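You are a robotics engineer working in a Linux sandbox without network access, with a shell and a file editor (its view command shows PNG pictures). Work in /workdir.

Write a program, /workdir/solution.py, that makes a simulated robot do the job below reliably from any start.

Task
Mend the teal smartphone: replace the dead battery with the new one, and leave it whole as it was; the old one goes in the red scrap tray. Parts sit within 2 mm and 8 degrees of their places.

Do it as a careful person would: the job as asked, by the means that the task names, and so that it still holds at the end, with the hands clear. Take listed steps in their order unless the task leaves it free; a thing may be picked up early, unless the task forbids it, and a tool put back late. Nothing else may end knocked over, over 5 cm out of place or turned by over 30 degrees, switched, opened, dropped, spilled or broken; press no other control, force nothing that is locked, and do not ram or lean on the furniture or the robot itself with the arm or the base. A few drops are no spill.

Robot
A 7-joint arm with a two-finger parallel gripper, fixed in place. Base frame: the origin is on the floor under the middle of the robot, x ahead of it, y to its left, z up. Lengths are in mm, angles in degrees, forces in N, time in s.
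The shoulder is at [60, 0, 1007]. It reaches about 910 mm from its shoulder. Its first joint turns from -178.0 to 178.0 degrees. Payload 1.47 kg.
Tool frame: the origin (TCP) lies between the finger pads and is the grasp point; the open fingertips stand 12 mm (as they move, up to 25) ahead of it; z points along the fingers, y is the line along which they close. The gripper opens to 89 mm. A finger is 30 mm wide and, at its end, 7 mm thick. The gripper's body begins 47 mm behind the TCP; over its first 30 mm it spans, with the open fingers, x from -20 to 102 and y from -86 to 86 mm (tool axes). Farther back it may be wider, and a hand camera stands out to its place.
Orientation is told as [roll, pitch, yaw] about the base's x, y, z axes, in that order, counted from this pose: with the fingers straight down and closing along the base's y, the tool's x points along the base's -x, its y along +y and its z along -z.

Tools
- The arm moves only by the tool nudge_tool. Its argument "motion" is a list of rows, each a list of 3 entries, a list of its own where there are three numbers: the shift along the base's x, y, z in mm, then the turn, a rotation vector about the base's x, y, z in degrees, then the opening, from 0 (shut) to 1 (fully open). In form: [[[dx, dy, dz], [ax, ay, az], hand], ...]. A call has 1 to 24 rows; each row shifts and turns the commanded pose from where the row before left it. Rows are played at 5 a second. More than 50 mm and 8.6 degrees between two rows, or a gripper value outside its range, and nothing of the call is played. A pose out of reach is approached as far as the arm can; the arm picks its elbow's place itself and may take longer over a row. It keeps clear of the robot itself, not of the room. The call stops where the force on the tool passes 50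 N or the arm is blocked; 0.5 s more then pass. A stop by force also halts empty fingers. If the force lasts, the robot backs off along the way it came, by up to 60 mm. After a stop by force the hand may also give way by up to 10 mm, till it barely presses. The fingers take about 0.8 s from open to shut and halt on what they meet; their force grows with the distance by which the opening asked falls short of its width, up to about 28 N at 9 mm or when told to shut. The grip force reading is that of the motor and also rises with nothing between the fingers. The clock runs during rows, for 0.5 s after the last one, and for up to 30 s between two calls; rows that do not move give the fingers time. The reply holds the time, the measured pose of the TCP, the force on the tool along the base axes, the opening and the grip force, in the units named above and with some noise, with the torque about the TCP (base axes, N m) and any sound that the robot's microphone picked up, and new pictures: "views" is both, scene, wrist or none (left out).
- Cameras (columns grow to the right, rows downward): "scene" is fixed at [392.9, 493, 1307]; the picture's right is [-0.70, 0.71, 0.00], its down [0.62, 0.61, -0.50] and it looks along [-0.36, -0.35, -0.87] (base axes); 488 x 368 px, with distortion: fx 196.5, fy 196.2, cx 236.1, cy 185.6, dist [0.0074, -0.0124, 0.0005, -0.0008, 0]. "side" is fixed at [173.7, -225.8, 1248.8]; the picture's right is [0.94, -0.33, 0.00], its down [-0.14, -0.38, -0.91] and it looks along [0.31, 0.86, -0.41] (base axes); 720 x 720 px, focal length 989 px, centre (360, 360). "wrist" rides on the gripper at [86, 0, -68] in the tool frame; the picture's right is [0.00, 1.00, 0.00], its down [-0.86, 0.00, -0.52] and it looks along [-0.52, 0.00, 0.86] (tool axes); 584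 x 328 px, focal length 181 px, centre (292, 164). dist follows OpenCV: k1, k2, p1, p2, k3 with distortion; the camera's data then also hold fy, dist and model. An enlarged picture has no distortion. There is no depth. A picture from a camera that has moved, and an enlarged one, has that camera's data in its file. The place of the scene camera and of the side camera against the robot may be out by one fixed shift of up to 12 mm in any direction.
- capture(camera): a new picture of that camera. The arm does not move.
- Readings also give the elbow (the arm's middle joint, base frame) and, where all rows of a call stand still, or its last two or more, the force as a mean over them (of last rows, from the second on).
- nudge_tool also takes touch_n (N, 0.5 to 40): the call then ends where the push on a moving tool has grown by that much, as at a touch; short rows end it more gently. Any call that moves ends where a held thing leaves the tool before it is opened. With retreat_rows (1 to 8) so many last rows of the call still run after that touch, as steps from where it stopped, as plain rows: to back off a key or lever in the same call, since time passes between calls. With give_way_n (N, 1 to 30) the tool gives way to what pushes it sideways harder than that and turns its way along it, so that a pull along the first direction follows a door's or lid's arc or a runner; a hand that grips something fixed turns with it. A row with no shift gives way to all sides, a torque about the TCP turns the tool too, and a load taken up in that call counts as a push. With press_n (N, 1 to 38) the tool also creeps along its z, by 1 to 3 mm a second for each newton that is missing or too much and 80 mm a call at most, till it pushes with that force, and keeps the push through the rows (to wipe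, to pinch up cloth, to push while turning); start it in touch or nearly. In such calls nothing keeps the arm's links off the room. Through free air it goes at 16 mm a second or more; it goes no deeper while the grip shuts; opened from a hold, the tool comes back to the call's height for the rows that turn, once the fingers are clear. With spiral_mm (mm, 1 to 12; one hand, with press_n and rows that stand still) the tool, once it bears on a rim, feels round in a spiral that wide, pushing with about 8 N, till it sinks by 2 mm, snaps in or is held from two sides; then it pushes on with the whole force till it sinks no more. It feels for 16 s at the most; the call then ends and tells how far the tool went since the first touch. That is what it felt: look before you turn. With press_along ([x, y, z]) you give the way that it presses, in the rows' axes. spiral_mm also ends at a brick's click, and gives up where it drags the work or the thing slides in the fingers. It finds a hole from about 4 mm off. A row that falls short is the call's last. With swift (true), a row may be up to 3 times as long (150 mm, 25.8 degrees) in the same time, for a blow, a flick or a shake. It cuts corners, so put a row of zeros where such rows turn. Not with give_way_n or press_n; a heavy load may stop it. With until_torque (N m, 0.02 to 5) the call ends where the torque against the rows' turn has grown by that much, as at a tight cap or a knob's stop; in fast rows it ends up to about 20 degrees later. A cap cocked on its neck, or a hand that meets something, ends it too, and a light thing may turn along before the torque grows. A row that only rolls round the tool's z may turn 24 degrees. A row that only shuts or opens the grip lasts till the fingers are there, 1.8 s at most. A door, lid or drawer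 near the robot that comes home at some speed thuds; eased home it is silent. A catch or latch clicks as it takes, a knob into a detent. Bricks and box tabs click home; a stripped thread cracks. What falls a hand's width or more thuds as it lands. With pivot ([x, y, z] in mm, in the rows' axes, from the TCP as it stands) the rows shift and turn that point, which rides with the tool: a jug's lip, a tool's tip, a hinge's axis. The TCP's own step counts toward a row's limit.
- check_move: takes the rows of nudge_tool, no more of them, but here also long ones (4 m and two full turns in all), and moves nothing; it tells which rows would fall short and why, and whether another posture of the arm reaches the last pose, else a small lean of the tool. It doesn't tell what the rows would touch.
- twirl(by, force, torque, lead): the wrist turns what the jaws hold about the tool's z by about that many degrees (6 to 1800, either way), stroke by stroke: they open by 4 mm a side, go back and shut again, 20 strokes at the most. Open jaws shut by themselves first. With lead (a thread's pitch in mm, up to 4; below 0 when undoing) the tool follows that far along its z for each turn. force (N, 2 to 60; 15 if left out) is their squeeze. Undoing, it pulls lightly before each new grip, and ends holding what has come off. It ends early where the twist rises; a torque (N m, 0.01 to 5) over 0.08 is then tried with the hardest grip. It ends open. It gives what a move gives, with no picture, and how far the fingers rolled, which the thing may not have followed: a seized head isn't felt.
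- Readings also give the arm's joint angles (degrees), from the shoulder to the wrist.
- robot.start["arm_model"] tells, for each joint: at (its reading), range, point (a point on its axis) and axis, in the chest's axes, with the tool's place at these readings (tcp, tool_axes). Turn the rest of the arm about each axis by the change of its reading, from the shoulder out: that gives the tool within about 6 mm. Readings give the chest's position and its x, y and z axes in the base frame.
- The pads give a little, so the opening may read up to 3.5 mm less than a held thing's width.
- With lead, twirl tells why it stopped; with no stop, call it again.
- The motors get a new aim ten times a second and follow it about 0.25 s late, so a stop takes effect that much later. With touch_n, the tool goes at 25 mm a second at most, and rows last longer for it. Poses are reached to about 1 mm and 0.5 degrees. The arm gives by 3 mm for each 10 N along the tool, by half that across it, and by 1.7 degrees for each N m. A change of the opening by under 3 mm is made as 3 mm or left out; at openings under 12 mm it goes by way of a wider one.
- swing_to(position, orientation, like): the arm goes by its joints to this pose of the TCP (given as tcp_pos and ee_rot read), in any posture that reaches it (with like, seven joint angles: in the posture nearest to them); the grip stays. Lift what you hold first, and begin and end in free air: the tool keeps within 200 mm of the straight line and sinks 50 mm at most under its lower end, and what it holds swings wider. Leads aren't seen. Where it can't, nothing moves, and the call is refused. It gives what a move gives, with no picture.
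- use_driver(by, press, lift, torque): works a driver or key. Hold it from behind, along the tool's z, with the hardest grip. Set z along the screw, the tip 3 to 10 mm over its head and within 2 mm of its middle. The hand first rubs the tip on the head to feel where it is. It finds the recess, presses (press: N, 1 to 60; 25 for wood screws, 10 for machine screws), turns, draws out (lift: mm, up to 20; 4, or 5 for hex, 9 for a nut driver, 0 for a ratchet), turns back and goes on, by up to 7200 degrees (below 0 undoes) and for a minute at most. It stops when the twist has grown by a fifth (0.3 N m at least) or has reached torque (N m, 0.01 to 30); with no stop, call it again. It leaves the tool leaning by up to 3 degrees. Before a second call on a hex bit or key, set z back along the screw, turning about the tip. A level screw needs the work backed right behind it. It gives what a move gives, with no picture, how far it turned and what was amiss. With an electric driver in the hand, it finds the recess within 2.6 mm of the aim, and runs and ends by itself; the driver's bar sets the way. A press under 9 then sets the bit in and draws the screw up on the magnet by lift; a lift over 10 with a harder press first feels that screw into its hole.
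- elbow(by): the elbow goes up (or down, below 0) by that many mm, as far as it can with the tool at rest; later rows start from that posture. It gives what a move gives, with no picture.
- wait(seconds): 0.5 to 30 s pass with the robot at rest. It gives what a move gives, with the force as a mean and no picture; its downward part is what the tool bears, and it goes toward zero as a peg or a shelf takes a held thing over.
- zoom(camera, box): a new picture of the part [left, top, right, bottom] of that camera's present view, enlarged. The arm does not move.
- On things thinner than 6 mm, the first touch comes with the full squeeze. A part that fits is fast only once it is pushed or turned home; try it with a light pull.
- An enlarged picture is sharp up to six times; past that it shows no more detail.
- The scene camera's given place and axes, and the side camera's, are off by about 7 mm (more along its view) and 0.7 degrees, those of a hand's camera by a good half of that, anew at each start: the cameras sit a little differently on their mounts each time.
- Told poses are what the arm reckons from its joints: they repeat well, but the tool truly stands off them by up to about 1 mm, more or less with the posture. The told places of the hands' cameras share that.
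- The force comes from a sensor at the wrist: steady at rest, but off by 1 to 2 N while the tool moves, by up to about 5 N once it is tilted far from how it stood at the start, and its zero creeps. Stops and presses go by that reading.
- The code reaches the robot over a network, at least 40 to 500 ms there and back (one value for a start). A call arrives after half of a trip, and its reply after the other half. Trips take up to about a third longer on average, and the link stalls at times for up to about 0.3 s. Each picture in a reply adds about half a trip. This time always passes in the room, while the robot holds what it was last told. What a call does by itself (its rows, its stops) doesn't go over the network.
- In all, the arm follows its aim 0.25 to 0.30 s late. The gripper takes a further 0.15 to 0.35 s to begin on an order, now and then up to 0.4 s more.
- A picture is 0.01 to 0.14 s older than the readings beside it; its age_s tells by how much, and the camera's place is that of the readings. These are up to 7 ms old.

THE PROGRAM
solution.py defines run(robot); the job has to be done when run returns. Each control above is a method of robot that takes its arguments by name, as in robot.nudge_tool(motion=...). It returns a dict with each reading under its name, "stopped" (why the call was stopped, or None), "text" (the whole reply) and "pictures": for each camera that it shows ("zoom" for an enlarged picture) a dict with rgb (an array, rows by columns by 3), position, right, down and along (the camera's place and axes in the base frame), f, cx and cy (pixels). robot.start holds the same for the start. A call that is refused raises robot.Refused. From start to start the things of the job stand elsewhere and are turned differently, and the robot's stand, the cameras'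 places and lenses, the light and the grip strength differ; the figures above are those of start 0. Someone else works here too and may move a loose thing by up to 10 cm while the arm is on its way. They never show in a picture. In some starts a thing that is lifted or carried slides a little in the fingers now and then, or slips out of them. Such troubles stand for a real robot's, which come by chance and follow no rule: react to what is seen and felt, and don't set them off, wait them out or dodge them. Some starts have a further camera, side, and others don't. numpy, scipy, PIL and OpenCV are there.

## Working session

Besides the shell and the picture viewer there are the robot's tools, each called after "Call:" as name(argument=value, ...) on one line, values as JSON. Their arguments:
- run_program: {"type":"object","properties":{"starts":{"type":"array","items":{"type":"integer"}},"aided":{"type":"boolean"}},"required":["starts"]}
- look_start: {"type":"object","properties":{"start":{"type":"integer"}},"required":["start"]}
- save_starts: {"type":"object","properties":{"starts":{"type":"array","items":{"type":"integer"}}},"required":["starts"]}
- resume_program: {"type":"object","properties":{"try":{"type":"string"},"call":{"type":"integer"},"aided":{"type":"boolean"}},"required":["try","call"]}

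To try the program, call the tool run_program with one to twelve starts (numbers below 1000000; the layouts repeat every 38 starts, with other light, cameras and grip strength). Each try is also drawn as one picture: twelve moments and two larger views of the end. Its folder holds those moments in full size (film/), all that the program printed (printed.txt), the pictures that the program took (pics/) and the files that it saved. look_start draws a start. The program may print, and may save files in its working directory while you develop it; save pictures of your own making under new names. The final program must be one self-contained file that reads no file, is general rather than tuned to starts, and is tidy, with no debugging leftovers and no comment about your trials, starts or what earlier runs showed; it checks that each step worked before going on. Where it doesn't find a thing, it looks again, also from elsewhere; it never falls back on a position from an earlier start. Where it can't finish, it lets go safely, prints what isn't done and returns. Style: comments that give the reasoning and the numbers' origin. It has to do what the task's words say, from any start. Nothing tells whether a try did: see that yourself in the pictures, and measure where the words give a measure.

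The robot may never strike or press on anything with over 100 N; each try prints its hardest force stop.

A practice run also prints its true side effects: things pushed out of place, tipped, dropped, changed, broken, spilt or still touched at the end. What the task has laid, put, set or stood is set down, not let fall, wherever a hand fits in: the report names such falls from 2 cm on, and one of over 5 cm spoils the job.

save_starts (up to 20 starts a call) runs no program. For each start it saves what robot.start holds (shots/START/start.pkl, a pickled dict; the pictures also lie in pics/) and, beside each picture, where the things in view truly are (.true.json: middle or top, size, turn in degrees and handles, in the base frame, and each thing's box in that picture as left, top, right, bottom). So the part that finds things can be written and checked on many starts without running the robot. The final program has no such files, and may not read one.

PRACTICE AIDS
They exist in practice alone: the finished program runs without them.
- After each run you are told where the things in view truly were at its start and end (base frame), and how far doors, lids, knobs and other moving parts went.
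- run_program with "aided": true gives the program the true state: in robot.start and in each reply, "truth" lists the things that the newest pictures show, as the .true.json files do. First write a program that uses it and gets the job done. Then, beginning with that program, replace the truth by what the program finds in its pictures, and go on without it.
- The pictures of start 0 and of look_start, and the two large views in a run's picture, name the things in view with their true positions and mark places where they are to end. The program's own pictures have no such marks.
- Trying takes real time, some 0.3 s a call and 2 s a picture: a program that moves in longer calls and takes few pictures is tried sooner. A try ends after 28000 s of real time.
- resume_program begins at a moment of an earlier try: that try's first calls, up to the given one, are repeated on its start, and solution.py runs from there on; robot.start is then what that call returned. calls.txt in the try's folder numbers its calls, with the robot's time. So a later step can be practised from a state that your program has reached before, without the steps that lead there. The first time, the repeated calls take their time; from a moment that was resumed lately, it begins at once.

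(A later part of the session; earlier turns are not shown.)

```bash
cd /workdir && cat src/40_arm.py src/45_holds.py; ls dev; cat dev/build.sh dev/slipbuild.sh dev/edgebuild.sh dev/lg.sh dev/ed.py
```

```text
# --------------------------------------------------------------------------
# The arm. The "hand" is the tool's frame turned so that it reads like a part:
# origin at the TCP, x along the jaws' travel, y toward the camera, z up.
# --------------------------------------------------------------------------

FULL_GAP = 88.9             # finger_gap with the jaws fully open
FINGER_HALF_WIDTH = 15
FINGER_PLAY = 4.5           # between each open finger and the part: over twice what a pose is off
SHOULDER = (60, 0, 0)       # from the chest, by the data sheet
FARTHEST = 910              # of the TCP from the shoulder, by the data sheet
WRIST = 247                 # by the arm's model, the wrist is this far behind the TCP
WRIST_OFFSET = 76           # and this far beside the tool's axis
REACH = 640                 # of the wrist from the shoulder; the arm is stretched at 649 mm
SLIDING_FORCE = 6           # twice what a part without clips needs to slide into its seat
STILL = (np.zeros(3), np.zeros(3))


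class Setback(Exception):
    """A step has not worked. It may be tried again."""


def finger_reach(gap):
    """How far the fingertips stand ahead of the TCP. The fingers swing on 55 mm
    links, which gives the data sheet's 12 mm when open and 25 mm when shut."""
    return math.sqrt(55 ** 2 - (gap / 2 - 9) ** 2) - 29.7


@lru_cache
def hand_points(gap):
    """Points on the outside of the hand, from the data sheet and pictures of it: fingertips,
    the fingers' thin ends and thick parts, then links, body, camera and wrist."""
    side, tip = gap / 2, -finger_reach(gap)
    right = [*product(side + np.array([0, 3.5, 7]), range(-15, 16, 5), [tip]),
             *product(side + np.array([0, 7]), (-15, 15), tip + np.array([4, 8])),
             *product(side + np.array([0, 7, 14]), (-15, 0, 15),
                      tip + np.array([12, 16, 20, 25, 32, 40])),
             (side + 48, 0, 55), (50, -22, 45), (50, 32, 45), (18, -58, 80), (15, 102, 65),
             *product([50], (-50, 50), (200, 290))]
    return np.vstack([right, np.multiply(right, (-1, 1, 1))])


class Arm:
    """Moves, touches and pictures, with the robot's last readings."""

    def __init__(self, robot):
        self.robot = robot
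        self.snapped = False
        self.note(robot.start)
        self.opening = min(1.0, self.gap / FULL_GAP)
        self.held, self.width = None, 0     # the part in the fingers and its width between them
        self.fallen = set()                 # parts that may have come to lie any way
        self.tare = self.force
        self.shoulder = np.add(robot.start["chest position"], SHOULDER)
        self.lens = robot.start["pictures"]["wrist"]
        self.camera = inv(self.hand) @ camera_pose(self.lens)   # on the hand; calibrated later
        self.gains = np.ones(3)                                 # white balance

    def note(self, reply):
        tool = pose(reply["tcp_pos"])
        tool[:3, :3] = Rotation.from_euler("xyz", reply["ee_rot"], degrees=True).as_matrix()
        self.hand = tool @ spin(90)
        self.gap = reply["finger_gap"]
        self.force = np.array(reply.get("mean force", reply["wrist_force"]))
        self.joints = np.array(reply["joint angles"])
        self.snapped |= "snap" in str(reply.get("heard"))

    def play(self, steps, **options):
        """Plays (shift, turn) steps, 24 to a call. False if the arm was stopped on the way."""
        rows = [[list(map(float, d)), list(map(float, w)), self.opening] for d, w in steps]
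        for first in range(0, len(rows), 24):
            reply = self.robot.nudge_tool(motion=rows[first:first + 24], **options)
            self.note(reply)
            if self.held and (not self.fits(self.width) or "left the tool" in reply["text"]):
                self.fallen.add(self.held)
                self.set_gap(self.width + 2 * FINGER_PLAY)      # it may still hang by a corner
                raise Setback("it slipped out of the fingers")
            if "out of reach" in reply["text"]:
                raise Setback("the arm does not reach that far")
            if reply["stopped"]:
                return False
        return True

    def fits(self, width):
        """Whether the jaws stand at this width. The pads give by up to 3.5 mm."""
        return -4 < self.gap - width < 2.5

    def bearing(self, T):
        x, y = T[:2, 3] - self.shoulder[:2]
        return math.degrees(math.atan2(y, x))

    def distance(self, points):
        return np.linalg.norm(points[..., :2] - self.shoulder[:2], axis=-1)

    def last_joint(self, hand):
        """About the angle of the last joint with the hand at a pose."""
        return wrap(self.bearing(hand) - yaw_of(hand) - 90)

    def overreach(self, hand, shifts=0):
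        """How far the wrist is beyond its reach with the hand at a pose, or at shifts of it."""
        x, y, z = np.moveaxis(apply(inv(hand), self.shoulder - shifts), -1, 0)
        return np.hypot(np.hypot(x, y) - WRIST_OFFSET, z - WRIST) - REACH

    def reaches(self, hand):
        """The wrist cannot lean the hand outward by over 40 degrees, and past a slope of 62
        its housing would come down to the things on the bench. Near its own column the arm
        has to fold up and may change its posture."""
        outward = (inv(spin(self.bearing(hand))) @ hand)[0, 2]
        return (self.overreach(hand) < 0 and self.distance(apply(hand, WRIST * UP)) > 230
                and abs(self.last_joint(hand)) < 150
                and outward < math.sin(math.radians(40)) and slope_of(hand) < 62)

    def move(self, goal, step=40.0, rest=1, **options):
        """A straight move in rows of up to this step and 8 degrees (8.6 are allowed). It turns
        the way round that keeps the last joint in its range."""
        start = self.hand
        yaw = wrap(yaw_of(goal) - yaw_of(start))
        roll = self.joints[6] + wrap(self.bearing(goal) - self.bearing(start)) - yaw
        yaw += roll - wrap(roll)
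        lean = turn_of(inv(spin(yaw) @ start) @ goal)
        way = goal[:3, 3] - start[:3, 3]
        n = math.ceil(max(np.linalg.norm(way) / step, (abs(yaw) + np.linalg.norm(lean)) / 8, 1))
        path = [spin(yaw * k / n) @ start @ pose(turn=lean * k / n) for k in range(n + 1)]
        steps = [(way / n, turn_of(b @ inv(a))) for a, b in zip(path, path[1:])]
        return self.play(steps + [STILL] * rest, **options)

    def go(self, goal, step=40.0):
        """A move through free air, to the pose or as near to it as is within reach."""
        inward = apply(spin(self.bearing(goal @ pose(WRIST * UP))), (-1, 0, 0))
        if not self.move(shifted(goal, max(self.overreach(goal), 0) * inward), step):
            raise Setback("the arm was stopped on its way")

    def untwist(self):
        """Brings the elbow back over the line from shoulder to hand. It wanders as the hand
        turns, and from far out it may whip round when the hand nears the robot. Each swing
        takes back 30 degrees at most, which keeps the (upright) hand within about 10 mm."""
        for _ in range(6):
            q = self.joints
            if abs(q[2]) < 10:
                return
            upright = (self.bearing(self.hand), q[1] * math.cos(math.radians(q[2])), 0, q[3], 0,
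                       q[5], self.last_joint(self.hand))
            like = q + (upright - q) * min(1, 30 / abs(q[2]))
            tool = Rotation.from_matrix((self.hand @ spin(-90))[:3, :3])
            try:
                self.note(self.robot.swing_to(
                    position=self.hand[:3, 3].tolist(), like=like.tolist(),
                    orientation=tool.as_euler("xyz", degrees=True).tolist()))
            except self.robot.Refused:
                return

    def rise(self, z, step=40.0):
        if self.hand[2, 3] < z - 2:
            self.go(at_height(self.hand, z), step)

    def feel(self, goal, step):
        """Moves toward a goal in steps of this size; True if it meets something first. The
        force reading wavers by 1 to 2 N in motion, so a touch counts when it comes twice."""
        for _ in range(8):
            before = self.hand[:3, 3]
            if self.move(goal, step, rest=0, touch_n=2.5):
                return False
            if np.linalg.norm(self.hand[:3, 3] - before) < 1:
                break
            step = 1
        return True

    def settle(self, goal, tolerance):
        """Homes in on a pose. The joints move in steps that are up to 1 mm at the hand,
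        so correcting the whole error at once would overshoot."""
        for _ in range(6):
            error, turn = goal[:3, 3] - self.hand[:3, 3], turn_of(goal @ inv(self.hand))
            if (abs(error) <= tolerance).all() and np.linalg.norm(turn) < 0.3:
                return
            self.play([(0.65 * error, 0.65 * turn)])

    def push(self, force, lowest, highest):
        """Pushes down with up to this force, until a clip snaps or the TCP is at its lowest,
        but only lightly above the highest. Returns the height reached, with the load taken off.

        The arm gives 3 mm per 10 N along the tool and 1.5 mm across it. Following most of
        the side force lets a part slide down its chamfers and leaves it unstrained."""

        def step(load, dz):
            self.play([((*0.12 * load[:2], dz), np.zeros(3)), STILL, STILL])

        self.snapped = False
        for _ in range(40):
            load = self.force - self.tare
            limit = force if self.hand[2, 3] < highest else SLIDING_FORCE
            if load[2] >= limit or self.snapped or self.hand[2, 3] <= lowest:
                break
            step(load, -np.clip((limit - load[2]) / 4, 1, 2) if load[2] > 3 else -1)
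        height = self.hand[2, 3]
        for _ in range(20):
            load = self.force - self.tare
            if load[2] < 2.5:
                break
            step(load, np.clip(load[2] / 3.5, 1, 5))
        return height

    def zero_force(self):
        self.play([STILL] * 2)
        self.tare = self.force

    def set_gap(self, gap):
        self.held = None
        self.opening = float(np.clip(gap / FULL_GAP, 0, 1))
        self.play([STILL] * 2)

    def wide_view(self):
        picture = self.robot.capture(camera="wrist")["pictures"]["wrist"]
        return View(picture, self.hand @ self.camera, self.gains)

    def close_view(self, points):
        """The closest picture (six times at most) that holds these points."""
        size = np.array(self.lens["rgb"].shape[1::-1])
        p = apply(inv(self.hand @ self.camera), points)
        q = p[:, :2] / np.maximum(p[:, 2:], 1) * self.lens["f"]
        q = np.clip(q + (self.lens["cx"], self.lens["cy"]), 0, size)
        half = size * np.clip((np.ptp(q, axis=0) / size).max(), 1 / 6, 1) / 2
        middle = np.clip((q.min(0) + q.max(0)) / 2, half, size - half)
        box = [int(round(b)) for b in (*(middle - half), *(middle + half))]
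        picture = self.robot.zoom(camera="wrist", box=box)["pictures"]["zoom"]
        return View(picture, self.hand @ self.camera, self.gains)


# --------------------------------------------------------------------------
# Ways to hold a part. Only the usual hold fits into the phone; the others are
# for a part that has slipped or been moved to where the usual one has no room.
# --------------------------------------------------------------------------

FINGER_ROOM = 13    # beside a part: a finger's play and its thickness
SECOND_PICK = 4     # what it counts against a hold that the part has to be taken again
TIP_LEAN = 60       # a face-down part is taken with the hand leaned this far one way,
TIP_TURN = 110      # and put down 20 degrees past upright, with the hand leaned the other way


@dataclass(eq=False)
class Hold:
    hand: np.ndarray    # in the part's frame
    width: float        # between the jaws
    turn: int = 0       # of the jaws' line against the part's x
    cost: float = 0     # 0 for the usual hold; the others need a second pick


def hold_on(part, turn, lean, along):
    """The hold with the hand so turned and leaned, at that place (-1 to 1) along the part.
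    Upright fingers may stand out over its end; of leaned ones only a corner takes it."""
    width, length = part.size[:2]
    middle = 0
    if turn % 180:
        width, length, middle = length + part.tab, width, part.tab / 2
    offset = along * (0.375 * length + (0 if lean else 8))
    leaned = pose(turn=(lean, 0, 0))
    lowest = apply(leaned, (0, -FINGER_HALF_WIDTH * np.sign(lean), -finger_reach(width)))
    hand = level((0, middle, 0), turn) @ shifted(leaned, (0, offset, -part.depth) - lowest)
    usual = (turn, lean, along) == (0, part.lean, 0)
    return Hold(hand, width, turn, 0 if usual else SECOND_PICK + abs(lean) / 60 + abs(along) / 2)


def unlike(hand, other):
    """About how far (mm) the fingers of two hand poses are apart, either way round."""
    between = inv(hand) @ other
    return np.linalg.norm(between[:3, 3]) + slope_of(between) / 3 + 40 * (1 - abs(between[0, 0]))


def usual_hold(part):
    return hold_on(part, 0, part.lean, 0)


def all_holds(part):
    ways = product(range(0, 360, 90), range(-45, 61, 15), (0, -0.5, 0.5, -1, 1))
    holds = [hold_on(part, *way) for way in ways]
    return [hold for hold in holds if hold.width + 2 * FINGER_PLAY <= FULL_GAP]


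def tipping_holds(part):
    """Holds at either end, by which a part can be stood on its other end. They save a pick."""
    turns = (180, 0) if part.size[1] > part.size[0] else (90, 270)
    return [replace(hold_on(part, turn, TIP_LEAN, -1), cost=-SECOND_PICK) for turn in turns]


def tipped(part, hold):
    """The pose in which a face-down part is let go so that it falls over onto its back, in
    the frame that it then has. The hand's camera stays 10 mm above the floor."""
    on_end = pose((0, -max(part.size) / 3, 0), (-TIP_TURN, 0, 0))
    T = spin(hold.turn + 180) @ on_end @ spin(-hold.turn)
    lowest = min(apply(T, part.corners())[:, 2].min(),
                 apply(T @ hold.hand, hand_points(hold.width))[:, 2].min() - CLUTTER)
    return shifted(T, -(lowest + part.size[2]) * UP)


ba.py
br.py
build.sh
chg.py
core.py
crop.py
drops.py
e1.py
e2.py
e3.py
e4.py
e5.py
e6.py
e7.py
e8.py
e9.py
ed.py
edge.py
edgebuild.sh
fk.py
holdv.py
hooks.py
lg.sh
lib0.py
mapv.py
measure.py
metro.py
mont.py
off.py
room.py
s1.py
s2.py
s3.py
s4.py
sheet.py
slipbuild.sh
slips.py
t1.py
t2.py
t3.py
t4.py
t5.py
t6.py
twoview.py
vis.py
zm.py
#!/bin/sh
cd /workdir
cat src/*.py > solution.py
[ "$1" = final ] || cat dev/hooks.py >> solution.py
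python3 -m py_compile solution.py
#!/bin/sh
# slipbuild.sh seed chance most lo hi
cd /workdir
cat src/*.py dev/hooks.py > solution.py
echo "SEED='$1'; CHANCE=$2; MOST=$3; OUT=IN=($4,$5); ONLY='$6'" >> solution.py
cat dev/slips.py >> solution.py
python3 -m py_compile solution.py
#!/bin/sh
cd /workdir
cat src/*.py dev/hooks.py > solution.py
echo "SEED='$1'; EDGE=$2" >> solution.py
cat dev/edge.py >> solution.py
python3 -m py_compile solution.py
#!/bin/sh
# lg.sh run start [from to]
d=$(ls -d /workdir/runs/$(printf %03d $1)_start$2)
grep -v -E ' st \[|settle|ba max|  push|board|released|heard|tray True' $d/log.txt | awk -v a=${3:-0} -v b=${4:-99999} '$1>=a && $1<=b' | cut -c1-170
def edit(p):
    global s,path
    path='/workdir/'+p; s=open(path).read()
def rep(a,b):
    global s
    assert s.count(a)==1,(s.count(a),a)
    s=s.replace(a,b); open(path,'w').write(s)
def between(a,b,new):
    global s
    i=s.index(a); j=s.index(b,i) if b else len(s)
    s=s[:i]+new+s[j:]; open(path,'w').write(s)
```

```bash
cd /workdir && sed -n 275,432p src/50_job.py; cat dev/hooks.py dev/edge.py dev/slips.py
```

```text
        last, share = self.places.get(part), 0
        if last is not None and part not in self.arm.fallen:
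            T, share = self.measure(part, part.looks[part in self.face_down], last)
        if share < 0.65:
            T, _, look, *_ = self.hunt(part)
            # A part that looks the same both ways round is taken to have turned the lesser way.
            if last is not None and abs(wrap(yaw_of(T) - yaw_of(last))) > look.period / 2:
                T = T @ spin(180)
            if self.on_mat(part, T):
                T = at_height(flat(T), self.mat + part.size[2])
                self.arm.fallen.discard(part)
            T, _ = best([(T, 0.5), self.measure(part, look, T)])
            (self.face_down.add if look is part.looks[1] else self.face_down.discard)(part)
        self.places[part] = T
        return T

    def on_mat(self, part, T):
        """With an edge on the lowest thing here, the foot plate, a part's middle is 4 mm higher."""
        return T[2, 3] < self.mat + part.size[2] + 2.5 and slope_of(T) < 6

    def see_tray(self, view):
        """Notes where the tray is, if over half of its rim shows."""
        guesses = search(view, TRAY, self.phone[:3, 3], SEARCH_RADIUS, [self.mat + TRAY.size[2]], 2)
        T, share = recognise(view, TRAY, guesses + [self.tray] * (self.tray is not None), RESTING)
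        if share > 0.55:
            self.tray = T
        return share > 0.55

    def see_board(self):
        """The phone's frame as seen now: the arm's reckoning varies by 1 mm with its posture."""
        view = self.arm.close_view(apply(self.phone, list(product((-30, 30), (30, 60), [-4]))))
        T, share = fit(view, BOARD, self.phone, BOLTED, 1.5)
        return T if share > 0.4 else self.phone

    def see_grip(self, part):
        """Measures how the part sits in the fingers. Where it does not look as expected, it
        may have slid or swung further than a fit reaches, so such poses are tried too."""
        expected = self.arm.hand @ self.grip
        view = self.arm.close_view(apply(expected, part.corners(6)))
        T, share = fit(view, part.edges, expected, HELD, 1.5)
        slides = [pose((0, y, z), (swing, 0, 0))
                  for y in (-5, 0, 5) for z in (0, -2.5) for swing in (-14, -7, 0, 7, 14)]
        if share < 0.8:
            other, better = best(fit(view, part.edges, expected @ s, HELD, 3) for s in slides)
            if better > share + 0.2:
                T, share = other, better
        if share > 0.4:         # the fingers hide a good part of it
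            self.grip = inv(self.arm.hand) @ T
        return share > 0.4

    # ---- Room for the parts and the hand ----

    def map_points(self):
        return grid(at_height(self.phone, self.mat), MAP_RADIUS, MAP_CELL)

    def cell(self, points):
        """The map's index for these points."""
        x, y, _ = np.clip(apply(inv(self.phone), points).T, -MAP_RADIUS, MAP_RADIUS) + MAP_RADIUS
        return tuple(np.round(np.array([y, x]) / MAP_CELL).astype(int))

    def bare_mat(self, view):
        return ndimage.median_filter(view.colour_maps(self.map_points())["mat"], 3) > 0

    def survey(self):
        """Maps the mat: what one view finds hidden behind a thing, another shows.
        True if the tray was seen too."""
        self.views = [self.look_out(k) for k in range(3)]
        self.green = np.any([self.bare_mat(view) for view in self.views], axis=0)
        # The floor may look green too; the mat is the green that adjoins the fixture.
        labels, _ = ndimage.label(self.green | self.area(self.phone, *np.add(FIXTURE[0][:2], 30)))
        mat = np.uint8(labels == labels[self.cell(self.phone[:3, 3])])
        whole = cv2.fillConvexPoly(0 * mat, cv2.convexHull(cv2.findNonZero(mat)), 1)
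        self.off_mat = ~ndimage.binary_erosion(whole, iterations=2)
        return any(self.see_tray(view) for view in self.views)

    def area(self, T, width, length):
        """The map's cells under a rectangle around a frame's origin."""
        return (abs(apply(inv(T), self.map_points())[..., :2]) < (width / 2, length / 2)).all(-1)

    def outside_tray(self, points):
        """How far these points lie outside the tray's outline; below 0 if inside."""
        return (abs(apply(inv(self.tray), points)[:, :2]) - np.divide(TRAY.size[:2], 2)).max(1)

    def ground(self, points, loose):
        """How high the tray, the fixture and the leaflet stand under these points.
        Elsewhere there are loose things of the given heights."""
        x, y, _ = apply(inv(self.phone), points).T
        height = np.zeros(len(points)) + loose
        if self.tray is not None:
            outside = self.outside_tray(points)         # its walls are under 5 mm thick
            height = np.select([outside < -5, outside < 1], [TRAY_FLOOR, TRAY.size[2]], height)
        for w, l, h in FIXTURE:
            height[(abs(x) < w / 2 + 0.5) & (abs(y) < l / 2 + 0.5)] = h
        return self.mat + np.maximum(height, (y - LEAFLET) / 0.7)

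    def clash(self, hand, width, bare):
        """How badly the open hand would meet things at a pose: 0 if not at all, about 4
        with a fingertip's corner on something, 30 with a whole fingertip."""
        if not self.arm.reaches(hand):
            return math.inf
        points = apply(hand, hand_points(width + 2 * FINGER_PLAY))
        ground = self.ground(points, CLUTTER * ~bare[self.cell(points)])
        depth = np.maximum(ground - points[:, 2], 0)
        return min(depth.max(), 3) + np.sum(depth ** 2) / 50

    def choose_hold(self, part):
        """The hold with the most room on a part that has just been located."""
        T, upset = self.places[part], self.needs_turning(part)
        off = inv(self.seat(part)) @ T
        if np.linalg.norm(off[:3, 3]) < 3 and slope_of(off) < 3 and not upset:
            return usual_hold(part)
        bare = self.green | self.off_mat | self.bare_mat(self.arm.wide_view())

        def cost(hold):
            """On the scale of a clash. A hold like one that has failed counts as three corners."""
            hand = T @ hold.hand
            askew = (hand[2, 0] / 0.2) ** 2         # a finger that is lower meets the floor
            again = sum(12 * math.exp(-unlike(hand, other) / 12) for other in self.failed)
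            way = slope_of(hand) / 45 + abs(self.arm.last_joint(hand) - self.arm.joints[6]) / 200
            return hold.cost + self.clash(hand, hold.width, bare) + askew + again + way

        holds = all_holds(part)
        if part in self.arm.fallen:     # its pose is too unsure for any hold to be the usual one
            holds = [replace(hold, cost=hold.cost or SECOND_PICK) for hold in holds]
        hold = min(holds + tipping_holds(part) * upset, key=cost)
        if math.isinf(cost(hold)):
            raise Setback("it is out of reach")
        return hold

    def open_mat(self, part):
        """Two maps: where the part may lie, and where the fingers may stand. They may also
        stand beyond the mat's border, and in the room kept for taking the other parts again."""
        for_part, for_fingers = self.green & ~self.off_mat, self.green | self.off_mat
        for other, T in self.places.items():
            if other is not part:
                kept = self.area(T, other.size[0] + 2 * FINGER_ROOM, 2 * FINGER_HALF_WIDTH)
                for_fingers &= ~self.area(T, *other.size[:2])
                for_part &= for_fingers & ~kept
        return for_part & ~self.area(self.phone, *FIXTURE[0][:2]), for_fingers

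    def spots(self, part, near, holds, free):
        """The poses, nearest first, at which a part lies within the free area and the holds
        are well within reach. A turn of 3 degrees counts as 1 mm, the way toward the
        leaflet fourfold."""
        points, (w, l, h) = self.map_points()[::2, ::2], part.size
        back = np.maximum(apply(inv(self.phone), points)[..., 1] - BACK, 0)
        way = np.linalg.norm(points - near[:3, 3], axis=-1) + 3 * back
        found = []
        for yaw in range(0, 360, 15):
            shape = stamp(0, part.tab / 2, w, l + part.tab, yaw + 180, 72, MAP_CELL)
            fits = signal.fftconvolve(~free, shape, "same")[::2, ::2] < 0.5
            heading = yaw_of(self.phone) + yaw
            for hold in holds:
                fits &= self.arm.overreach(spin(heading) @ hold.hand, points) < -12
            cost = way + abs(wrap(heading - yaw_of(near))) / 3
            found += zip(cost[fits], points[fits] + h * UP, repeat(heading))
        return (level(point, heading) for _, point, heading in sorted(found, key=lambda f: f[0]))


# ===================== development hooks =====================
import functools, sys, time, pickle
np.set_printoptions(precision=2, suppress=True, linewidth=200)
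_LOG=[]; _J={}; _BRIEF=[]
_print=print
def _log(*a):
    j=_J.get('job'); t=getattr(j.arm,'t',0) if j else 0
    _LOG.append(f"{t:6.0f} #{_J.get('calls',0):<4}"+' '.join(str(x) for x in a))
def print(*a):
    _log('>>',*a)
    if not str(a[0]).startswith('Done'): _BRIEF.append(' '.join(map(str,a)))
def _rel(T):
    j=_J['job']
    if T is None: return None
    return numbers(T) if j.phone is None else numbers(inv(j.phone)@T)
def _tr(p):
    t=_J.get('truth',{}).get({'cover':'smartphone cover'}.get(p.name,p.name)); j=_J['job']
    return '' if not t else f"T{apply(inv(j.phone),t['centre']).round().astype(int).tolist()} y{wrap(t['yaw']-45):.0f} t{t.get('tilt',0)}"
class _Proxy:
    def __init__(s,r): s._r=r; s.start=r.start; s.Refused=r.Refused
    def __getattr__(s,n):
        f=getattr(s._r,n)
        def g(**k):
            r=f(**k); _J['calls']=_J.get('calls',0)+1
            if 't' in r: _J['job'].arm.t=r['t']
            if 'elbow' in r: _J.setdefault('joints',[]).append(f"{_J['calls']} {n} {r['tcp_pos']} {r['ee_rot']} {r['joint angles']} {r['elbow']}")
            if r.get('heard'): _log('heard',r['heard'])
            if r.get('stopped') and 'as was asked' not in str(r['stopped']): _log('STOP',r['stopped'])
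            if 'out of reach' in r.get('text',''): _log('REACH',[l for l in r['text'].split('\n') if 'out of reach' in l][0][:300],r['joint angles'],r['tcp_pos'],r['ee_rot'])
            if r.get('truth'):
                t=r['truth']; t=t.get('things',t) if isinstance(t,dict) else t
                for x in t: _J.setdefault('truth',{})[x['name']]=x
            return r
        return g
def _wrap(cls,name,after):
    f=getattr(cls,name)
    @functools.wraps(f)
    def g(self,*a,**k):
        r=f(self,*a,**k); after(self,r,*a,**k); return r
    setattr(cls,name,g)
_fit=fit
def fit(view,edges,guess,spread,reach=4.0):
    T,q=_fit(view,edges,guess,spread,reach); _J.setdefault('q',[]).append(round(float(q),2)); return T,q
def _q():
    q=_J.get('q',[]); _J['q']=[]; return q if len(q)<4 else (q[0],max(q),len(q),q[-1])
_VIEWS=[]
def _keep(arm,v,*a): _VIEWS.append((_J['calls'],arm.hand.copy(),v.pose.copy(),arm.gains.copy()))
_wrap(Arm,'close_view',_keep); _wrap(Arm,'wide_view',_keep)
_wrap(Job,'spot_phone',lambda j,r:_log('spot',None if r is None else numbers(r),_q()))
_wrap(Job,'find_phone',lambda j,r:_log('gains',j.arm.gains))
_wrap(Job,'calibrate',lambda j,r:_log('calib',numbers(j.phone),'cam',numbers(inv(pose((0,86,68),(148.85,0,0)))@j.arm.camera),_q()))
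_wrap(Job,'touch',lambda j,r,T,d:_log('touch',round(r-T[2,3],2),'F',j.arm.force-j.arm.tare))
_wrap(Job,'sight',lambda j,r,p,g:_log('sight',p.name,*(['none at',_rel(g)[:3].round()] if r is None else [_rel(r[0]).round(1),'q%.2f m%.2f'%(r[1],j.merit(p,r)),'DOWN'*(r.look is not p)]),'n',len(_J.pop('q',[])),_tr(p)))
_wrap(Job,'measure',lambda j,r,p,l,g:_log('measure',p.name,_rel(r[0]).round(1),'q%.2f'%r[1],'n',len(_J.pop('q',[])),_tr(p)))
_wrap(Job,'see_tray',lambda j,r,*a:(r or _q()) and r and _log('tray',r,_rel(j.tray),_q()))
_wrap(Job,'free_spot',lambda j,r,p,*a:_log('spot for',p.name,_rel(r)))
_wrap(Job,'see_grip',lambda j,r,p:_log('grip',p.name,numbers(j.hold.hand@j.grip),_q(),j.arm.gap))
_wrap(Job,'take',lambda j,r,p:_log('picked',p.name,numbers(j.hold.hand@j.grip),j.arm.gap))
_wrap(Job,'choose_hold',lambda j,r,p:r.cost and _log('HOLD',p.name,'turn',r.turn,numbers(spin(-r.turn)@r.hand)[[1,3]].round(),'cost %.1f'%r.cost,'slope %.0f'%slope_of(j.places[p]@r.hand)))
_wrap(Job,'straddle',lambda j,r,p,h,g:h.cost and _log('straddle',numbers(inv(g)@j.arm.hand),'F',j.arm.force))
_wrap(Arm,'set_gap',lambda a,r,g:sys._getframe(2).f_code.co_name=='pinch' and _log('  shut',g,a.gap,a.force))
_wrap(Job,'see_board',lambda j,r:_log('board',_rel(r),_q()))
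_wrap(Job,'release',lambda j,r:_log('released'))
_wrap(Arm,'settle',lambda a,r,g,t:_log('  settle',numbers(inv(g)@a.hand),'F',a.force))
_play=Arm.play
def _p(self,steps,**o):
    r=_play(self,steps,**o)
    if sys._getframe(1).f_code.co_name=='push':
        j=_J['job']; _log('    push',_rel(self.hand@j.grip if self.held else self.hand)[[0,1,2,5]],'F',(self.force-self.tare)@j.phone[:3,:3])
    if sys._getframe(1).f_code.co_name=='settle' and _J.get('verbose'):
        _log('    st',numbers(inv(sys._getframe(1).f_locals['goal'])@self.hand))
    return r
Arm.play=_p
_J['verbose']=False
_ls=least_squares
def least_squares(f,x,**k):
    r=_ls(f,x,**k); _log('ba max',abs(r.fun).max().round(1),'rms',r.fun.std().round(2),r.fun.round(1) if _J.get('verbose') else ''); return r
_init=Job.__init__
def _i(self,robot): _J['job']=self; _init(self,robot)
Job.__init__=_i
_run=run
def run(robot):
    t0=time.process_time()
    try: _run(_Proxy(robot))
    finally:
        open('log.txt','w').write('\n'.join(_LOG)+'\n'); open('joints.txt','w').write('\n'.join(_J['joints'])+'\n'); pickle.dump(_VIEWS,open('views.pkl','wb'))
        _print(' | '.join(b.split('): ')[-1] for b,c in zip(_BRIEF,['']+_BRIEF) if b!=c and not(c.startswith('[drop') and 'slipped' in b))[:900],'cpu %.0f'%(time.process_time()-t0))

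# ===== practice only: drop the bracket on the phone or at its edge; stop once it is parked =====
import random
_E={'done':False}
_take=Job.take
def _t(self,part):
    _take(self,part)
    if part is BRACKET and not _E['done']:
        _E['done']=True
        rng=random.Random(str(self.robot.start['joint angles'])+SEED)
        if rng.random()<EDGE: x,y,yaw=rng.choice((-1,-1,1))*rng.uniform(30,35),rng.uniform(-30,40),rng.uniform(-35,35)
        else: x,y,yaw=rng.uniform(-20,20),rng.uniform(-20,40),rng.uniform(-90,0)
        self.carry(part,self.phone@level((x,y,0),yaw))
        _log('DROP',_rel(self.arm.hand@self.grip).round()); _BRIEF.append(f'[drop {x:.0f} {y:.0f} {yaw:.0f}]')
        self.robot.nudge_tool(motion=[[[0,0,0],[0,0,0],min(1,(self.arm.width+8)/FULL_GAP)]]*3)
        self.arm.play([STILL]*3)
Job.take=_t
_persist=Job.persist
def _ps(self,what,*a):
    if 'battery' in what or 'refit' in what: return True
    return _persist(self,what,*a)
Job.persist=_ps

# ===== practice only: let go of parts on the way, to exercise the recovery =====
import random
_S={'left':None,'n':0,'hit':set()}
_take=Job.take
def _t(self,part):
    _S['left']=None; _take(self,part)
    rng=_S.setdefault('rng',random.Random(str(self.robot.start['joint angles'])+SEED))
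    seated=np.linalg.norm((self.places[part]-self.seat(part))[:3,3])<5
    key=(part.name,_J['step'])
    if key not in _S['hit'] and _S['n']<MOST and any(w in part.name for w in ONLY.split(',')):
        _S['hit'].add(key)
        if rng.random()<CHANCE: _S['left']=rng.uniform(*(OUT if seated else IN))*(1.9 if part is COVER else 1); _S['way']='out' if seated else 'in'
Job.take=_t
_persist=Job.persist
def _ps(self,what,*a): _J['step']=what; return _persist(self,what,*a)
Job.persist=_ps
_play2=Arm.play
def _p2(self,steps,**o):
    if not(self.held and _S['left'] is not None and not o): return _play2(self,steps,**o) if sys._getframe(1).f_code.co_name!='push' else _pushlog(self,steps,**o)
    j=_J['job']; at=(self.hand@j.grip)[:3,3].copy(); seat=j.seat(self.held)[:2,3]
    for k,(d,w) in enumerate(steps):
        for f in np.linspace(.1,1,10):
            r=np.linalg.norm((at+f*np.array(d))[:2]-seat)
            if (r>_S['left'] if _S['way']=='out' else r<_S['left']):
                _S['left']=None; _S['n']+=1; part=self.held
                _play2(self,list(steps[:k])+[(f*np.array(d),f*np.array(w))])
                _log('DROP',part.name,_S['way'],_rel(self.hand@j.grip).round()); _BRIEF.append(f'[drop {part.name[:7]} {_S["way"]} {r:.0f}]')
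                j.robot.nudge_tool(motion=[[[0,0,0],[0,0,0],min(1,(self.width+8)/FULL_GAP)]]*3)
                return _play2(self,[STILL]*3)
        at+=d
    return _play2(self,steps,**o)
def _pushlog(self,steps,**o):
    r=_play2(self,steps,**o); j=_J['job']; _log('    push',_rel(self.hand@j.grip if self.held else self.hand)[[0,1,2,5]],'F',(self.force-self.tare)@j.phone[:3,:3]); return r
Arm.play=_p2
```

```bash
cd /workdir && ls runs | tail -40; for s in 2 11 14 22 26 25 5 59; do echo "=== $s"; sh dev/lg.sh 45 $s | grep -E 'DROP|drop|hunt|locate|Setback|Done' | head -40; done
```

```text
038_start87
038_start89
038_start92
038_start93
038_start95
039_start115
039_start118
039_start120
039_start124
039_start128
039_start132
040_start20
040_start21
040_start22
040_start23
040_start24
040_start25
040_start26
040_start27
041_start21
041_start25
041_start27
042_start27
043_start27
044_start58
044_start59
044_start60
044_start61
044_start62
044_start63
044_start64
044_start65
045_start11
045_start14
045_start2
045_start22
045_start25
045_start26
045_start5
045_start59
=== 2
     8 #7   >> Done: find the phone
    32 #23  >> Done: calibrate the hand camera
    74 #57  >> Done: take off the cover
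   120 #95  >> Done: take out the coil plate
   148 #119 DROP [-31.  29.  10.  -0.  -0. -30.]
   154 #122 >> Setback (take out the connector bracket): it slipped out of the fingers
   293 #179 >> Done: take out the connector bracket
   295 #180 >> Done: stand clear
=== 11
    14 #13  >> Done: find the phone
    38 #29  >> Done: calibrate the hand camera
    85 #64  >> Done: take off the cover
   127 #95  >> Done: take out the coil plate
   165 #126 DROP [-31.  -4.  10.   0.  -0. -34.]
   170 #129 >> Setback (take out the connector bracket): it slipped out of the fingers
   311 #185 >> Done: take out the connector bracket
   313 #186 >> Done: stand clear
=== 14
     7 #6   >> Done: find the phone
    29 #22  >> Done: calibrate the hand camera
    70 #55  >> Done: take off the cover
   111 #91  >> Done: take out the coil plate
   137 #114 DROP [-30.  17.  10.   0.  -0.  28.]
   142 #117 >> Setback (take out the connector bracket): it slipped out of the fingers
   275 #176 >> Done: take out the connector bracket
   277 #177 >> Done: stand clear
=== 22
     8 #6   >> Done: find the phone
    35 #22  >> Done: calibrate the hand camera
    83 #54  >> Done: take off the cover
   129 #86  >> Done: take out the coil plate
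   161 #111 DROP [ 10.  -5.  10.   1.  -0. -23.]
   167 #114 >> Setback (take out the connector bracket): it slipped out of the fingers
   243 #150 >> Setback (take out the connector bracket): the fingers do not close on it
   404 #212 >> Done: take out the connector bracket
   406 #213 >> Done: stand clear
=== 26
     8 #7   >> Done: find the phone
    29 #22  >> Done: calibrate the hand camera
    74 #59  >> Done: take off the cover
   112 #89  >> Done: take out the coil plate
   139 #113 DROP [ 29.  26.   9.   0.  -0. -16.]
   144 #116 >> Setback (take out the connector bracket): it slipped out of the fingers
   269 #170 >> Done: take out the connector bracket
   271 #171 >> Done: stand clear
=== 25
    16 #13  >> Done: find the phone
    41 #29  >> Done: calibrate the hand camera
    85 #60  >> Done: take off the cover
   137 #100 >> Done: take out the coil plate
   166 #123 DROP [-34.  29.  10.  -0.   0.  17.]
   172 #126 >> Setback (take out the connector bracket): it slipped out of the fingers
   385 #191 >> Setback (take out the connector bracket): the arm was stopped on its way
  1309 #444 >> Setback (take out the connector bracket): something is in the fingers' way
  2126 #663 >> Setback (take out the connector bracket): it is out of reach
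  2181 #688 >> Setback (take out the connector bracket): something is in the fingers' way
  3163 #968 >> Setback (take out the connector bracket): it is out of reach
  4085 #1208>> Setback (take out the connector bracket): something is in the fingers' way
  4149 #1238>> Setback (take out the connector bracket): the fingers do not get down beside it
  4151 #1239>> Done: stand clear
=== 5
     6 #6   >> Done: find the phone
    29 #22  >> Done: calibrate the hand camera
    78 #61  >> Done: take off the cover
   116 #92  >> Done: take out the coil plate
   139 #111 DROP [ 35.  12.  10.   0.  -0. -13.]
   145 #114 >> Setback (take out the connector bracket): it slipped out of the fingers
   596 #248 >> Setback (take out the connector bracket): the arm does not reach that far
  1665 #558 >> Setback (take out the connector bracket): the fingers do not get down beside it
  1921 #643 >> Setback (take out the connector bracket): the fingers do not close on it
  2647 #870 >> Done: take out the connector bracket
  2649 #871 >> Done: stand clear
=== 59
     9 #6   >> Done: find the phone
    38 #22  >> Done: calibrate the hand camera
    95 #59  >> Done: take off the cover
   134 #84  >> Setback (take out the coil plate): it slipped out of the fingers
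   257 #135 >> Done: take out the coil plate
   289 #155 DROP [-30.  30.   9.   0.  -0.   3.]
   295 #158 >> Setback (take out the connector bracket): it slipped out of the fingers
  1072 #358 >> Setback (take out the connector bracket): the fingers do not get down beside it
  1796 #546 >> Setback (take out the connector bracket): something is in the fingers' way
  2547 #757 >> Setback (take out the connector bracket): the fingers do not get down beside it
  3187 #932 >> Setback (take out the connector bracket): something is in the fingers' way
  3882 #1112>> Setback (take out the connector bracket): something is in the fingers' way
  4562 #1272>> Setback (take out the connector bracket): it is not to be seen
  4721 #1328>> Setback (take out the connector bracket): the fingers do not close on it
  4723 #1329>> Done: stand clear
```

```bash
cd /workdir && for s in 2 11 14 26; do echo "=== $s"; sh dev/lg.sh 45 $s 135 320 | cut -c1-150; done
```

```text
=== 2
   142 #115   shut 37 37.0 [ 0.02 -0.67 -0.28]
   144 #116   shut 0 36.0 [-0.12 -0.9  -0.18]
   145 #117 picked connector bracket [ 0.2   0.18  0.02  0.2  -0.09 -0.14] 36.0
   148 #119 DROP [-31.  29.  10.  -0.  -0. -30.]
   154 #122 >> Setback (take out the connector bracket): it slipped out of the fingers
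   195 #140 sight connector bracket [-67.9  34.2 -35.   -0.    0.  -10.1] q0.92 m0.91 DOWN n 507 T[-67, 34, -37] y170 t180
   216 #146 measure connector bracket [-68.2  34.6 -34.5   0.   -0.  -10. ] q0.79 n 2 T[-67, 34, -37] y170 t180
   216 #147 HOLD connector bracket turn 90 [0. 0.] cost 4.0 slope 0
   216 #148 HOLD connector bracket turn 90 [0. 0.] cost 4.0 slope 0
   233 #157 straddle [-0.03 -0.22 -1.36  0.    0.01  0.02] F [1.  0.1 2.1]
   235 #158   shut 13 12.5 [ 0.43 -0.02  2.62]
   236 #159   shut 0 11.9 [ 0.38 -0.29  2.86]
   238 #160 picked connector bracket [ 0.28  0.05  1.36  0.01 -0.   -0.02] 11.9
   238 #160 spot for connector bracket [-224.   -36.   -34.5    0.     0.   -30. ]
   276 #175 sight connector bracket [-223.5  -35.9  -34.6    0.     0.   -29.7] q1.00 m1.00 DOWN n 363 T[-223, -35, -37] y150 t180
   293 #179 measure connector bracket [-223.2  -35.5  -34.5    0.    -0.   -29.6] q0.82 n 2 T[-223, -35, -37] y150 t180
   293 #179 >> Done: take out the connector bracket
   295 #180 >> Done: stand clear
=== 11
   143 #109 measure connector bracket [-0.2 26.6 -1.8 -0.  -0.  -0. ] q0.92 n 2 T[-1, 27, -4] y0 t0
   158 #122   shut 37 37.1 [ 0.6   1.7  -0.27]
   160 #123   shut 0 35.8 [0.08 1.1  0.02]
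   161 #124 picked connector bracket [ 0.38  0.33 -0.67  0.19 -0.18  0.07] 35.8
   165 #126 DROP [-31.  -4.  10.   0.  -0. -34.]
   170 #129 >> Setback (take out the connector bracket): it slipped out of the fingers
   215 #147 sight connector bracket [-57.8  22.8 -34.1  -0.    0.   92.8] q0.92 m0.90 DOWN n 507 T[-58, 23, -37] y93 t180
   230 #150 measure connector bracket [-57.8  22.8 -34.5   0.   -0.  -87.1] q0.88 n 2 T[-58, 23, -37] y93 t180
   230 #151 HOLD connector bracket turn 0 [-12.   0.] cost 4.5 slope 0
   230 #152 HOLD connector bracket turn 0 [-12.   0.] cost 4.5 slope 0
   248 #161 straddle [ 0.04 -0.13 -1.11  0.19 -0.1   0.11] F [-0.4  0.4  0. ]
   250 #162   shut 37 36.8 [-0.45  0.37  0.02]
   251 #163   shut 0 35.8 [-0.45  0.36  0.05]
   252 #164 picked connector bracket [ 0.02 -0.01  0.97 -0.19  0.1  -0.11] 35.8
   252 #164 spot for connector bracket [-192.   -48.   -34.5   -0.    -0.   -90. ]
   294 #181 sight connector bracket [-191.6  -48.3  -34.3   -0.     0.    89.8] q0.94 m0.94 DOWN n 367 T[-191, -49, -37] y90 t180
   311 #185 measure connector bracket [-191.9  -48.1  -34.5    0.     0.   -90.4] q0.74 n 2 T[-191, -49, -37] y90 t180
   311 #185 >> Done: take out the connector bracket
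   313 #186 >> Done: stand clear
=== 14
   137 #114 DROP [-30.  17.  10.   0.  -0.  28.]
   142 #117 >> Setback (take out the connector bracket): it slipped out of the fingers
   182 #135 sight connector bracket [-69.3   6.6 -34.3   0.    0.   13.7] q1.00 m0.75  n 503 T[-70, 6, -38] y14 t0
   195 #138 measure connector bracket [-69.5   6.5 -34.5   0.    0.   13.6] q1.00 n 2 T[-70, 6, -38] y14 t0
   195 #139 HOLD connector bracket turn 270 [0. 0.] cost 4.0 slope 0
   195 #140 HOLD connector bracket turn 270 [0. 0.] cost 4.0 slope 0
   219 #156 straddle [ 0.19  0.44 -1.66 -0.1   0.09  0.1 ] F [0.4 0.  3.1]
   220 #157   shut 13 11.9 [ 0.09 -0.2   3.62]
   221 #158   shut 0 11.9 [0.29 0.05 3.62]
   222 #159 picked connector bracket [ 0.42 -0.45  1.46  0.01  0.   -0.1 ] 11.9
   222 #159 spot for connector bracket [-88.  -24.  -34.5   0.    0.   15. ]
   258 #173 sight connector bracket [-88.5 -24.  -34.8   0.    0.   15.1] q1.00 m0.75  n 367 T[-89, -24, -38] y15 t0
   275 #176 measure connector bracket [-88.4 -23.9 -34.5   0.    0.   15.3] q1.00 n 2 T[-89, -24, -38] y15 t0
   275 #176 >> Done: take out the connector bracket
   277 #177 >> Done: stand clear
=== 26
   136 #110   shut 0 35.9 [ 0.87  1.94 -0.14]
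   137 #111 picked connector bracket [ 0.01 -0.1  -0.27 -0.2  -0.18 -0.11] 35.9
   139 #113 DROP [ 29.  26.   9.   0.  -0. -16.]
   144 #116 >> Setback (take out the connector bracket): it slipped out of the fingers
   183 #133 sight connector bracket [ 59.4  24.4 -27.   -0.    0.    2.1] q0.88 m0.68  n 508 T[58, 24, -32] y-180 t14
   197 #136 measure connector bracket [ 59.5  24.1 -27.   -0.    0.1   1. ] q1.00 n 2 T[58, 24, -32] y-180 t14
   197 #137 HOLD connector bracket turn 270 [ 8. 15.] cost 4.2 slope 15
   214 #147 straddle [ 0.35 -0.71 -2.23  0.15  0.03 -0.27] F [0.1 0.3 0.2]
   215 #148   shut 13 13.2 [-0.04  0.37 -0.04]
   216 #149   shut 0 11.9 [-0.05  0.38  0.  ]
   218 #150 picked connector bracket [ 0.04  0.27  2.36 -0.1   0.15  0.26] 11.9
   218 #150 spot for connector bracket [  60.  -132.   -34.5    0.     0.   -30. ]
   254 #167 sight connector bracket [  59.  -131.   -34.3   -0.     0.   -31. ] q1.00 m0.75  n 371 T[58, -132, -37] y149 t0
   269 #170 measure connector bracket [  58.8 -131.2  -34.5   -0.    -0.   -31.1] q1.00 n 2 T[58, -132, -37] y149 t0
   269 #170 >> Done: take out the connector bracket
   271 #171 >> Done: stand clear
```

```bash
cd /workdir && for s in 25 5 59; do echo "=== $s"; sh dev/lg.sh 45 $s 135 1100 | grep -E 'DROP|sight|>>|HOLD|STOP' | awk '{$2="";print}' | cut -c1-140 | head -36; done
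```

```text
=== 25
137  >> Done: take out the coil plate
166  DROP [-34. 29. 10. -0. 0. 17.]
172  >> Setback (take out the connector bracket): it slipped out of the fingers
212  sight connector bracket [ 3.3 48.1 -7.3 0. -0. -0.5] q0.43 m0.46 n 415 T[-34, 25, -15] y-11 t54
251  sight connector bracket [ 11.4 17.6 -26.5 0. 0. 0.2] q0.53 m0.51 DOWN n 298 T[-34, 25, -15] y-11 t54
286  sight connector bracket [ 23.1 -3.9 -15.1 34.1 67.2 61.7] q0.55 m0.45 n 248 T[-34, 25, -15] y-11 t54
329  sight connector bracket [-110.9 -55.7 -17.8 21.6 43.9 -24.4] q0.33 m0.35 n 192 T[-34, 25, -15] y-11 t54
357  sight connector bracket [-32.7 90.6 -34.5 -0. 0. -0.3] q0.43 m0.46 DOWN n 284 T[-34, 25, -15] y-11 t54
385  STOP stopped in row 18: the arm was blocked (arm near the robot's body); the commanded pose is now the measured one
385  >> Setback (take out the connector bracket): the arm was stopped on its way
427  sight connector bracket [ 7.1 35.9 -0.1 -0. 0. 86.9] q0.43 m0.44 DOWN n 414 T[-34, 25, -15] y-11 t54
458  sight connector bracket [ 21.6 0.3 -11.8 -47.8 -45.6 81.6] q0.52 m0.43 n 240 T[-34, 25, -15] y-11 t54
496  sight connector bracket [12. 45.8 -1.3 9. 58.6 5.4] q0.55 m0.47 n 434 T[-34, 25, -15] y-11 t54
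530  sight connector bracket [-32.6 90.1 -34.1 0. 0. 0.1] q0.43 m0.46 DOWN n 274 T[-34, 25, -15] y-11 t54
575  sight connector bracket [ 40.2 -93.1 8.3 2.8 -19.8 -1. ] q0.32 m0.35 DOWN n 427 T[-34, 25, -15] y-11 t54
630  sight connector bracket none at [-109. -20. -18.] n 150 T[-34, 25, -15] y-11 t54
656  sight connector bracket none at [-93. -8. -2.] n 86 T[-34, 25, -15] y-11 t54
691  sight connector bracket [ 20.7 85.2 -10.7 0. -0. -0.2] q0.39 m0.44 DOWN n 269 T[-34, 25, -15] y-11 t54
723  sight connector bracket none at [ 53. -150. -18.] n 236 T[-34, 25, -15] y-11 t54
760  sight connector bracket none at [-253. 112. -18.] n 256 T[-34, 25, -15] y-11 t54
803  sight connector bracket [-30. -91.4 -33.6 -0. -0. -0.2] q0.46 m0.47 DOWN n 411 T[-34, 25, -15] y-11 t54
838  sight connector bracket [-234.1 -95.2 -33.7 47. -3.4 85.1] q0.56 m0.46 DOWN n 292 T[-34, 25, -15] y-11 t54
866  sight connector bracket [ 13.3 68.3 -4.1 10.7 -11.9 3.2] q0.42 m0.41 n 278 T[-34, 25, -15] y-11 t54
903  sight connector bracket [ 2.2 48.1 1.7 0. 0. -0.7] q0.46 m0.47 n 414 T[-34, 25, -15] y-11 t54
953  sight connector bracket [ 11.1 45.2 -10.7 -11.7 -55.4 7.7] q0.52 m0.46 n 519 T[-34, 25, -15] y-11 t54
992  sight connector bracket none at [-249. 3. -18.] n 256 T[-34, 25, -15] y-11 t54
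1027  sight connector bracket none at [-249. -24. -18.] n 256 T[-34, 25, -15] y-11 t54
1082  sight connector bracket [-231.8 -84.3 -35.3 18. 38.2 64.9] q0.46 m0.41 DOWN n 299 T[-34, 25, -15] y-11 t54
=== 5
139  DROP [ 35. 12. 10. 0. -0. -13.]
145  >> Setback (take out the connector bracket): it slipped out of the fingers
184  sight connector bracket [ 9.8 39.5 -26.7 -15.7 -52.3 9.7] q0.45 m0.41 n 402 T[66, 0, -30] y163 t90
218  sight connector bracket [ 24. -8.5 -6.6 -48.2 -29. 95.8] q0.63 m0.49 n 186 T[66, 0, -30] y163 t90
249  sight connector bracket [ 67.4 1.6 -27.1 70.3 -31.9 6.1] q0.67 m0.53 n 208 T[66, 0, -30] y163 t90
279  sight connector bracket [-13.8 20.7 -20.8 -16.2 -36. 7.6] q0.49 m0.44 DOWN n 231 T[66, 0, -30] y163 t90
310  sight connector bracket [-18.5 -88.6 -13.8 39.6 -40.9 83.9] q0.39 m0.37 DOWN n 284 T[66, 0, -30] y163 t90
352  sight connector bracket [-154.8 -132.9 -32.8 -7.4 -34.8 17. ] q0.59 m0.48 n 490 T[66, 0, -30] y163 t90
402  sight connector bracket none at [ 125. -174. -18.] n 414 T[66, 0, -30] y163 t90
440  sight connector bracket [102.3 -7.4 -4.8 -16.5 9.9 -2.2] q0.36 m0.38 DOWN n 136 T[66, 0, -30] y163 t90
466  sight connector bracket [ 139.3 -171.3 -6.7 43.4 -26.6 152.7] q0.41 m0.40 n 237 T[66, 0, -30] y163 t90
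497  sight connector bracket none at [-252. -102. -18.] n 276 T[66, 0, -30] y163 t90
538  sight connector bracket [-153.7 -132.6 -36.7 -18.1 37.2 10.6] q0.59 m0.49 n 350 T[66, 0, -30] y163 t90
585  sight connector bracket [-152.8 -150.2 -6.8 15.2 17.9 7.5] q0.53 m0.46 DOWN n 514 T[66, 0, -30] y163 t90
596  >> Setback (take out the connector bracket): the arm does not reach that far
645  sight connector bracket [ 21.1 31.4 -30.9 0. -0. 90.1] q0.44 m0.44 DOWN n 399 T[66, 0, -30] y163 t90
676  sight connector bracket [ 65.2 -0.9 -22.8 77.3 -10.3 -16.9] q0.61 m0.56 DOWN n 205 T[66, 0, -30] y163 t90
704  sight connector bracket [ 65. -1. -24.5 73.6 -23.6 -2.8] q0.57 m0.51 DOWN n 208 T[66, 0, -30] y163 t90
733  sight connector bracket [ -6.6 24. -5.9 10.8 -29.7 175.1] q0.54 m0.46 DOWN n 256 T[66, 0, -30] y163 t90
766  sight connector bracket [-24.1 -97.7 -17.6 12. 45.4 7.3] q0.35 m0.37 DOWN n 282 T[66, 0, -30] y163 t90
800  sight connector bracket none at [-18. 72. -34.] n 266 T[66, 0, -30] y163 t90
839  sight connector bracket [-152.9 -132.1 -36.1 -15.8 33.7 10.7] q0.60 m0.50 n 350 T[66, 0, -30] y163 t90
876  sight connector bracket none at [ 102. -167. -34.] n 276 T[66, 0, -30] y163 t90
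906  sight connector bracket [ 129.2 -178.3 -30. 41.1 -91.3 103.8] q0.25 m0.32 n 277 T[66, 0, -30] y163 t90
935  sight connector bracket none at [ 100. -149. -18.] n 236 T[66, 0, -30] y163 t90
973  sight connector bracket [ 7.6 46.5 -10.4 40.5 -31.8 82.2] q0.58 m0.46 DOWN n 263 T[66, 0, -30] y163 t90
1012  sight connector bracket none at [-252. -98. -18.] n 276 T[66, 0, -30] y163 t90
1066  sight connector bracket [-123.9 -132.1 -35. 0. -0. 103.6] q0.61 m0.54 DOWN n 472 T[66, 0, -30] y163 t90
=== 59
158  sight coil plate [-107.5 8.8 -18.9 -23.3 19.8 96.1] q0.76 m0.70 n 307 T[-107, 8, -22] y-82 t27
170  HOLD coil plate turn 90 [ 2. 30.] cost 4.5 slope 3
241  sight coil plate [-223.7 8.7 -33. -0. -0.1 91.3] q0.90 m0.90 n 344 T[-224, 9, -37] y-89 t0
257  >> Done: take out the coil plate
289  DROP [-30. 30. 9. 0. -0. 3.]
295  >> Setback (take out the connector bracket): it slipped out of the fingers
326  sight connector bracket [ 9.7 47.5 1.7 -2. 47.8 -4.5] q0.54 m0.47 n 297 T[-64, 19, -34] y91 t90
355  sight connector bracket [ -7.3 45.6 -34.4 -0. -0. 0.2] q0.36 m0.43 n 275 T[-64, 19, -34] y91 t90
385  sight connector bracket [ 6.9 34.2 -6. 12.4 36.4 82.7] q0.43 m0.38 DOWN n 303 T[-64, 19, -34] y91 t90
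440  sight connector bracket [ 29.2 -95.2 -35.3 0. -0. -0.1] q0.46 m0.48 DOWN n 408 T[-64, 19, -34] y91 t90
485  sight connector bracket [ 30.1 -95.1 -34.7 -0. 0. 0.3] q0.47 m0.49 DOWN n 392 T[-64, 19, -34] y91 t90
516  sight connector bracket [-23.8 -15.2 -0.8 60.9 44.3 85.8] q0.64 m0.49 n 245 T[-64, 19, -34] y91 t90
551  sight connector bracket [-54.9 -49.9 -7.9 18.4 7.4 90.1] q0.37 m0.35 DOWN n 170 T[-64, 19, -34] y91 t90
599  sight connector bracket [-55.8 -55.9 -9.2 -0. 0. 89.6] q0.48 m0.46 DOWN n 317 T[-64, 19, -34] y91 t90
652  sight connector bracket [-201.6 -114.3 -29.7 -10.2 -35.8 -4.2] q0.54 m0.49 DOWN n 502 T[-64, 19, -34] y91 t90
690  sight connector bracket none at [-253. 0. -34.] n 276 T[-64, 19, -34] y91 t90
726  sight connector bracket none at [-241. 12. -18.] n 236 T[-64, 19, -34] y91 t90
760  sight connector bracket [ 6.8 48. -14.2 4.3 -36.1 -2.2] q0.41 m0.40 n 239 T[-64, 19, -34] y91 t90
813  sight connector bracket [-55.6 -49.4 0.7 0. 0. 90. ] q0.44 m0.44 DOWN n 426 T[-64, 19, -34] y91 t90
871  sight connector bracket [-55.6 -52.5 -10.1 0. -0. 90. ] q0.39 m0.42 DOWN n 449 T[-64, 19, -34] y91 t90
906  sight connector bracket none at [-249. -23. -18.] n 256 T[-64, 19, -34] y91 t90
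941  sight connector bracket none at [-111. -169. -34.] n 276 T[-64, 19, -34] y91 t90
971  sight connector bracket none at [ -80. -169. -34.] n 276 T[-64, 19, -34] y91 t90
1034  sight connector bracket [-56. -49. 0.2 0. -0. 90. ] q0.38 m0.41 DOWN n 436 T[-64, 19, -34] y91 t90
1052  HOLD connector bracket turn 180 [-18. 60.] cost 5.5 slope 13
1072  >> Setback (take out the connector bracket): the fingers do not get down beside it
```

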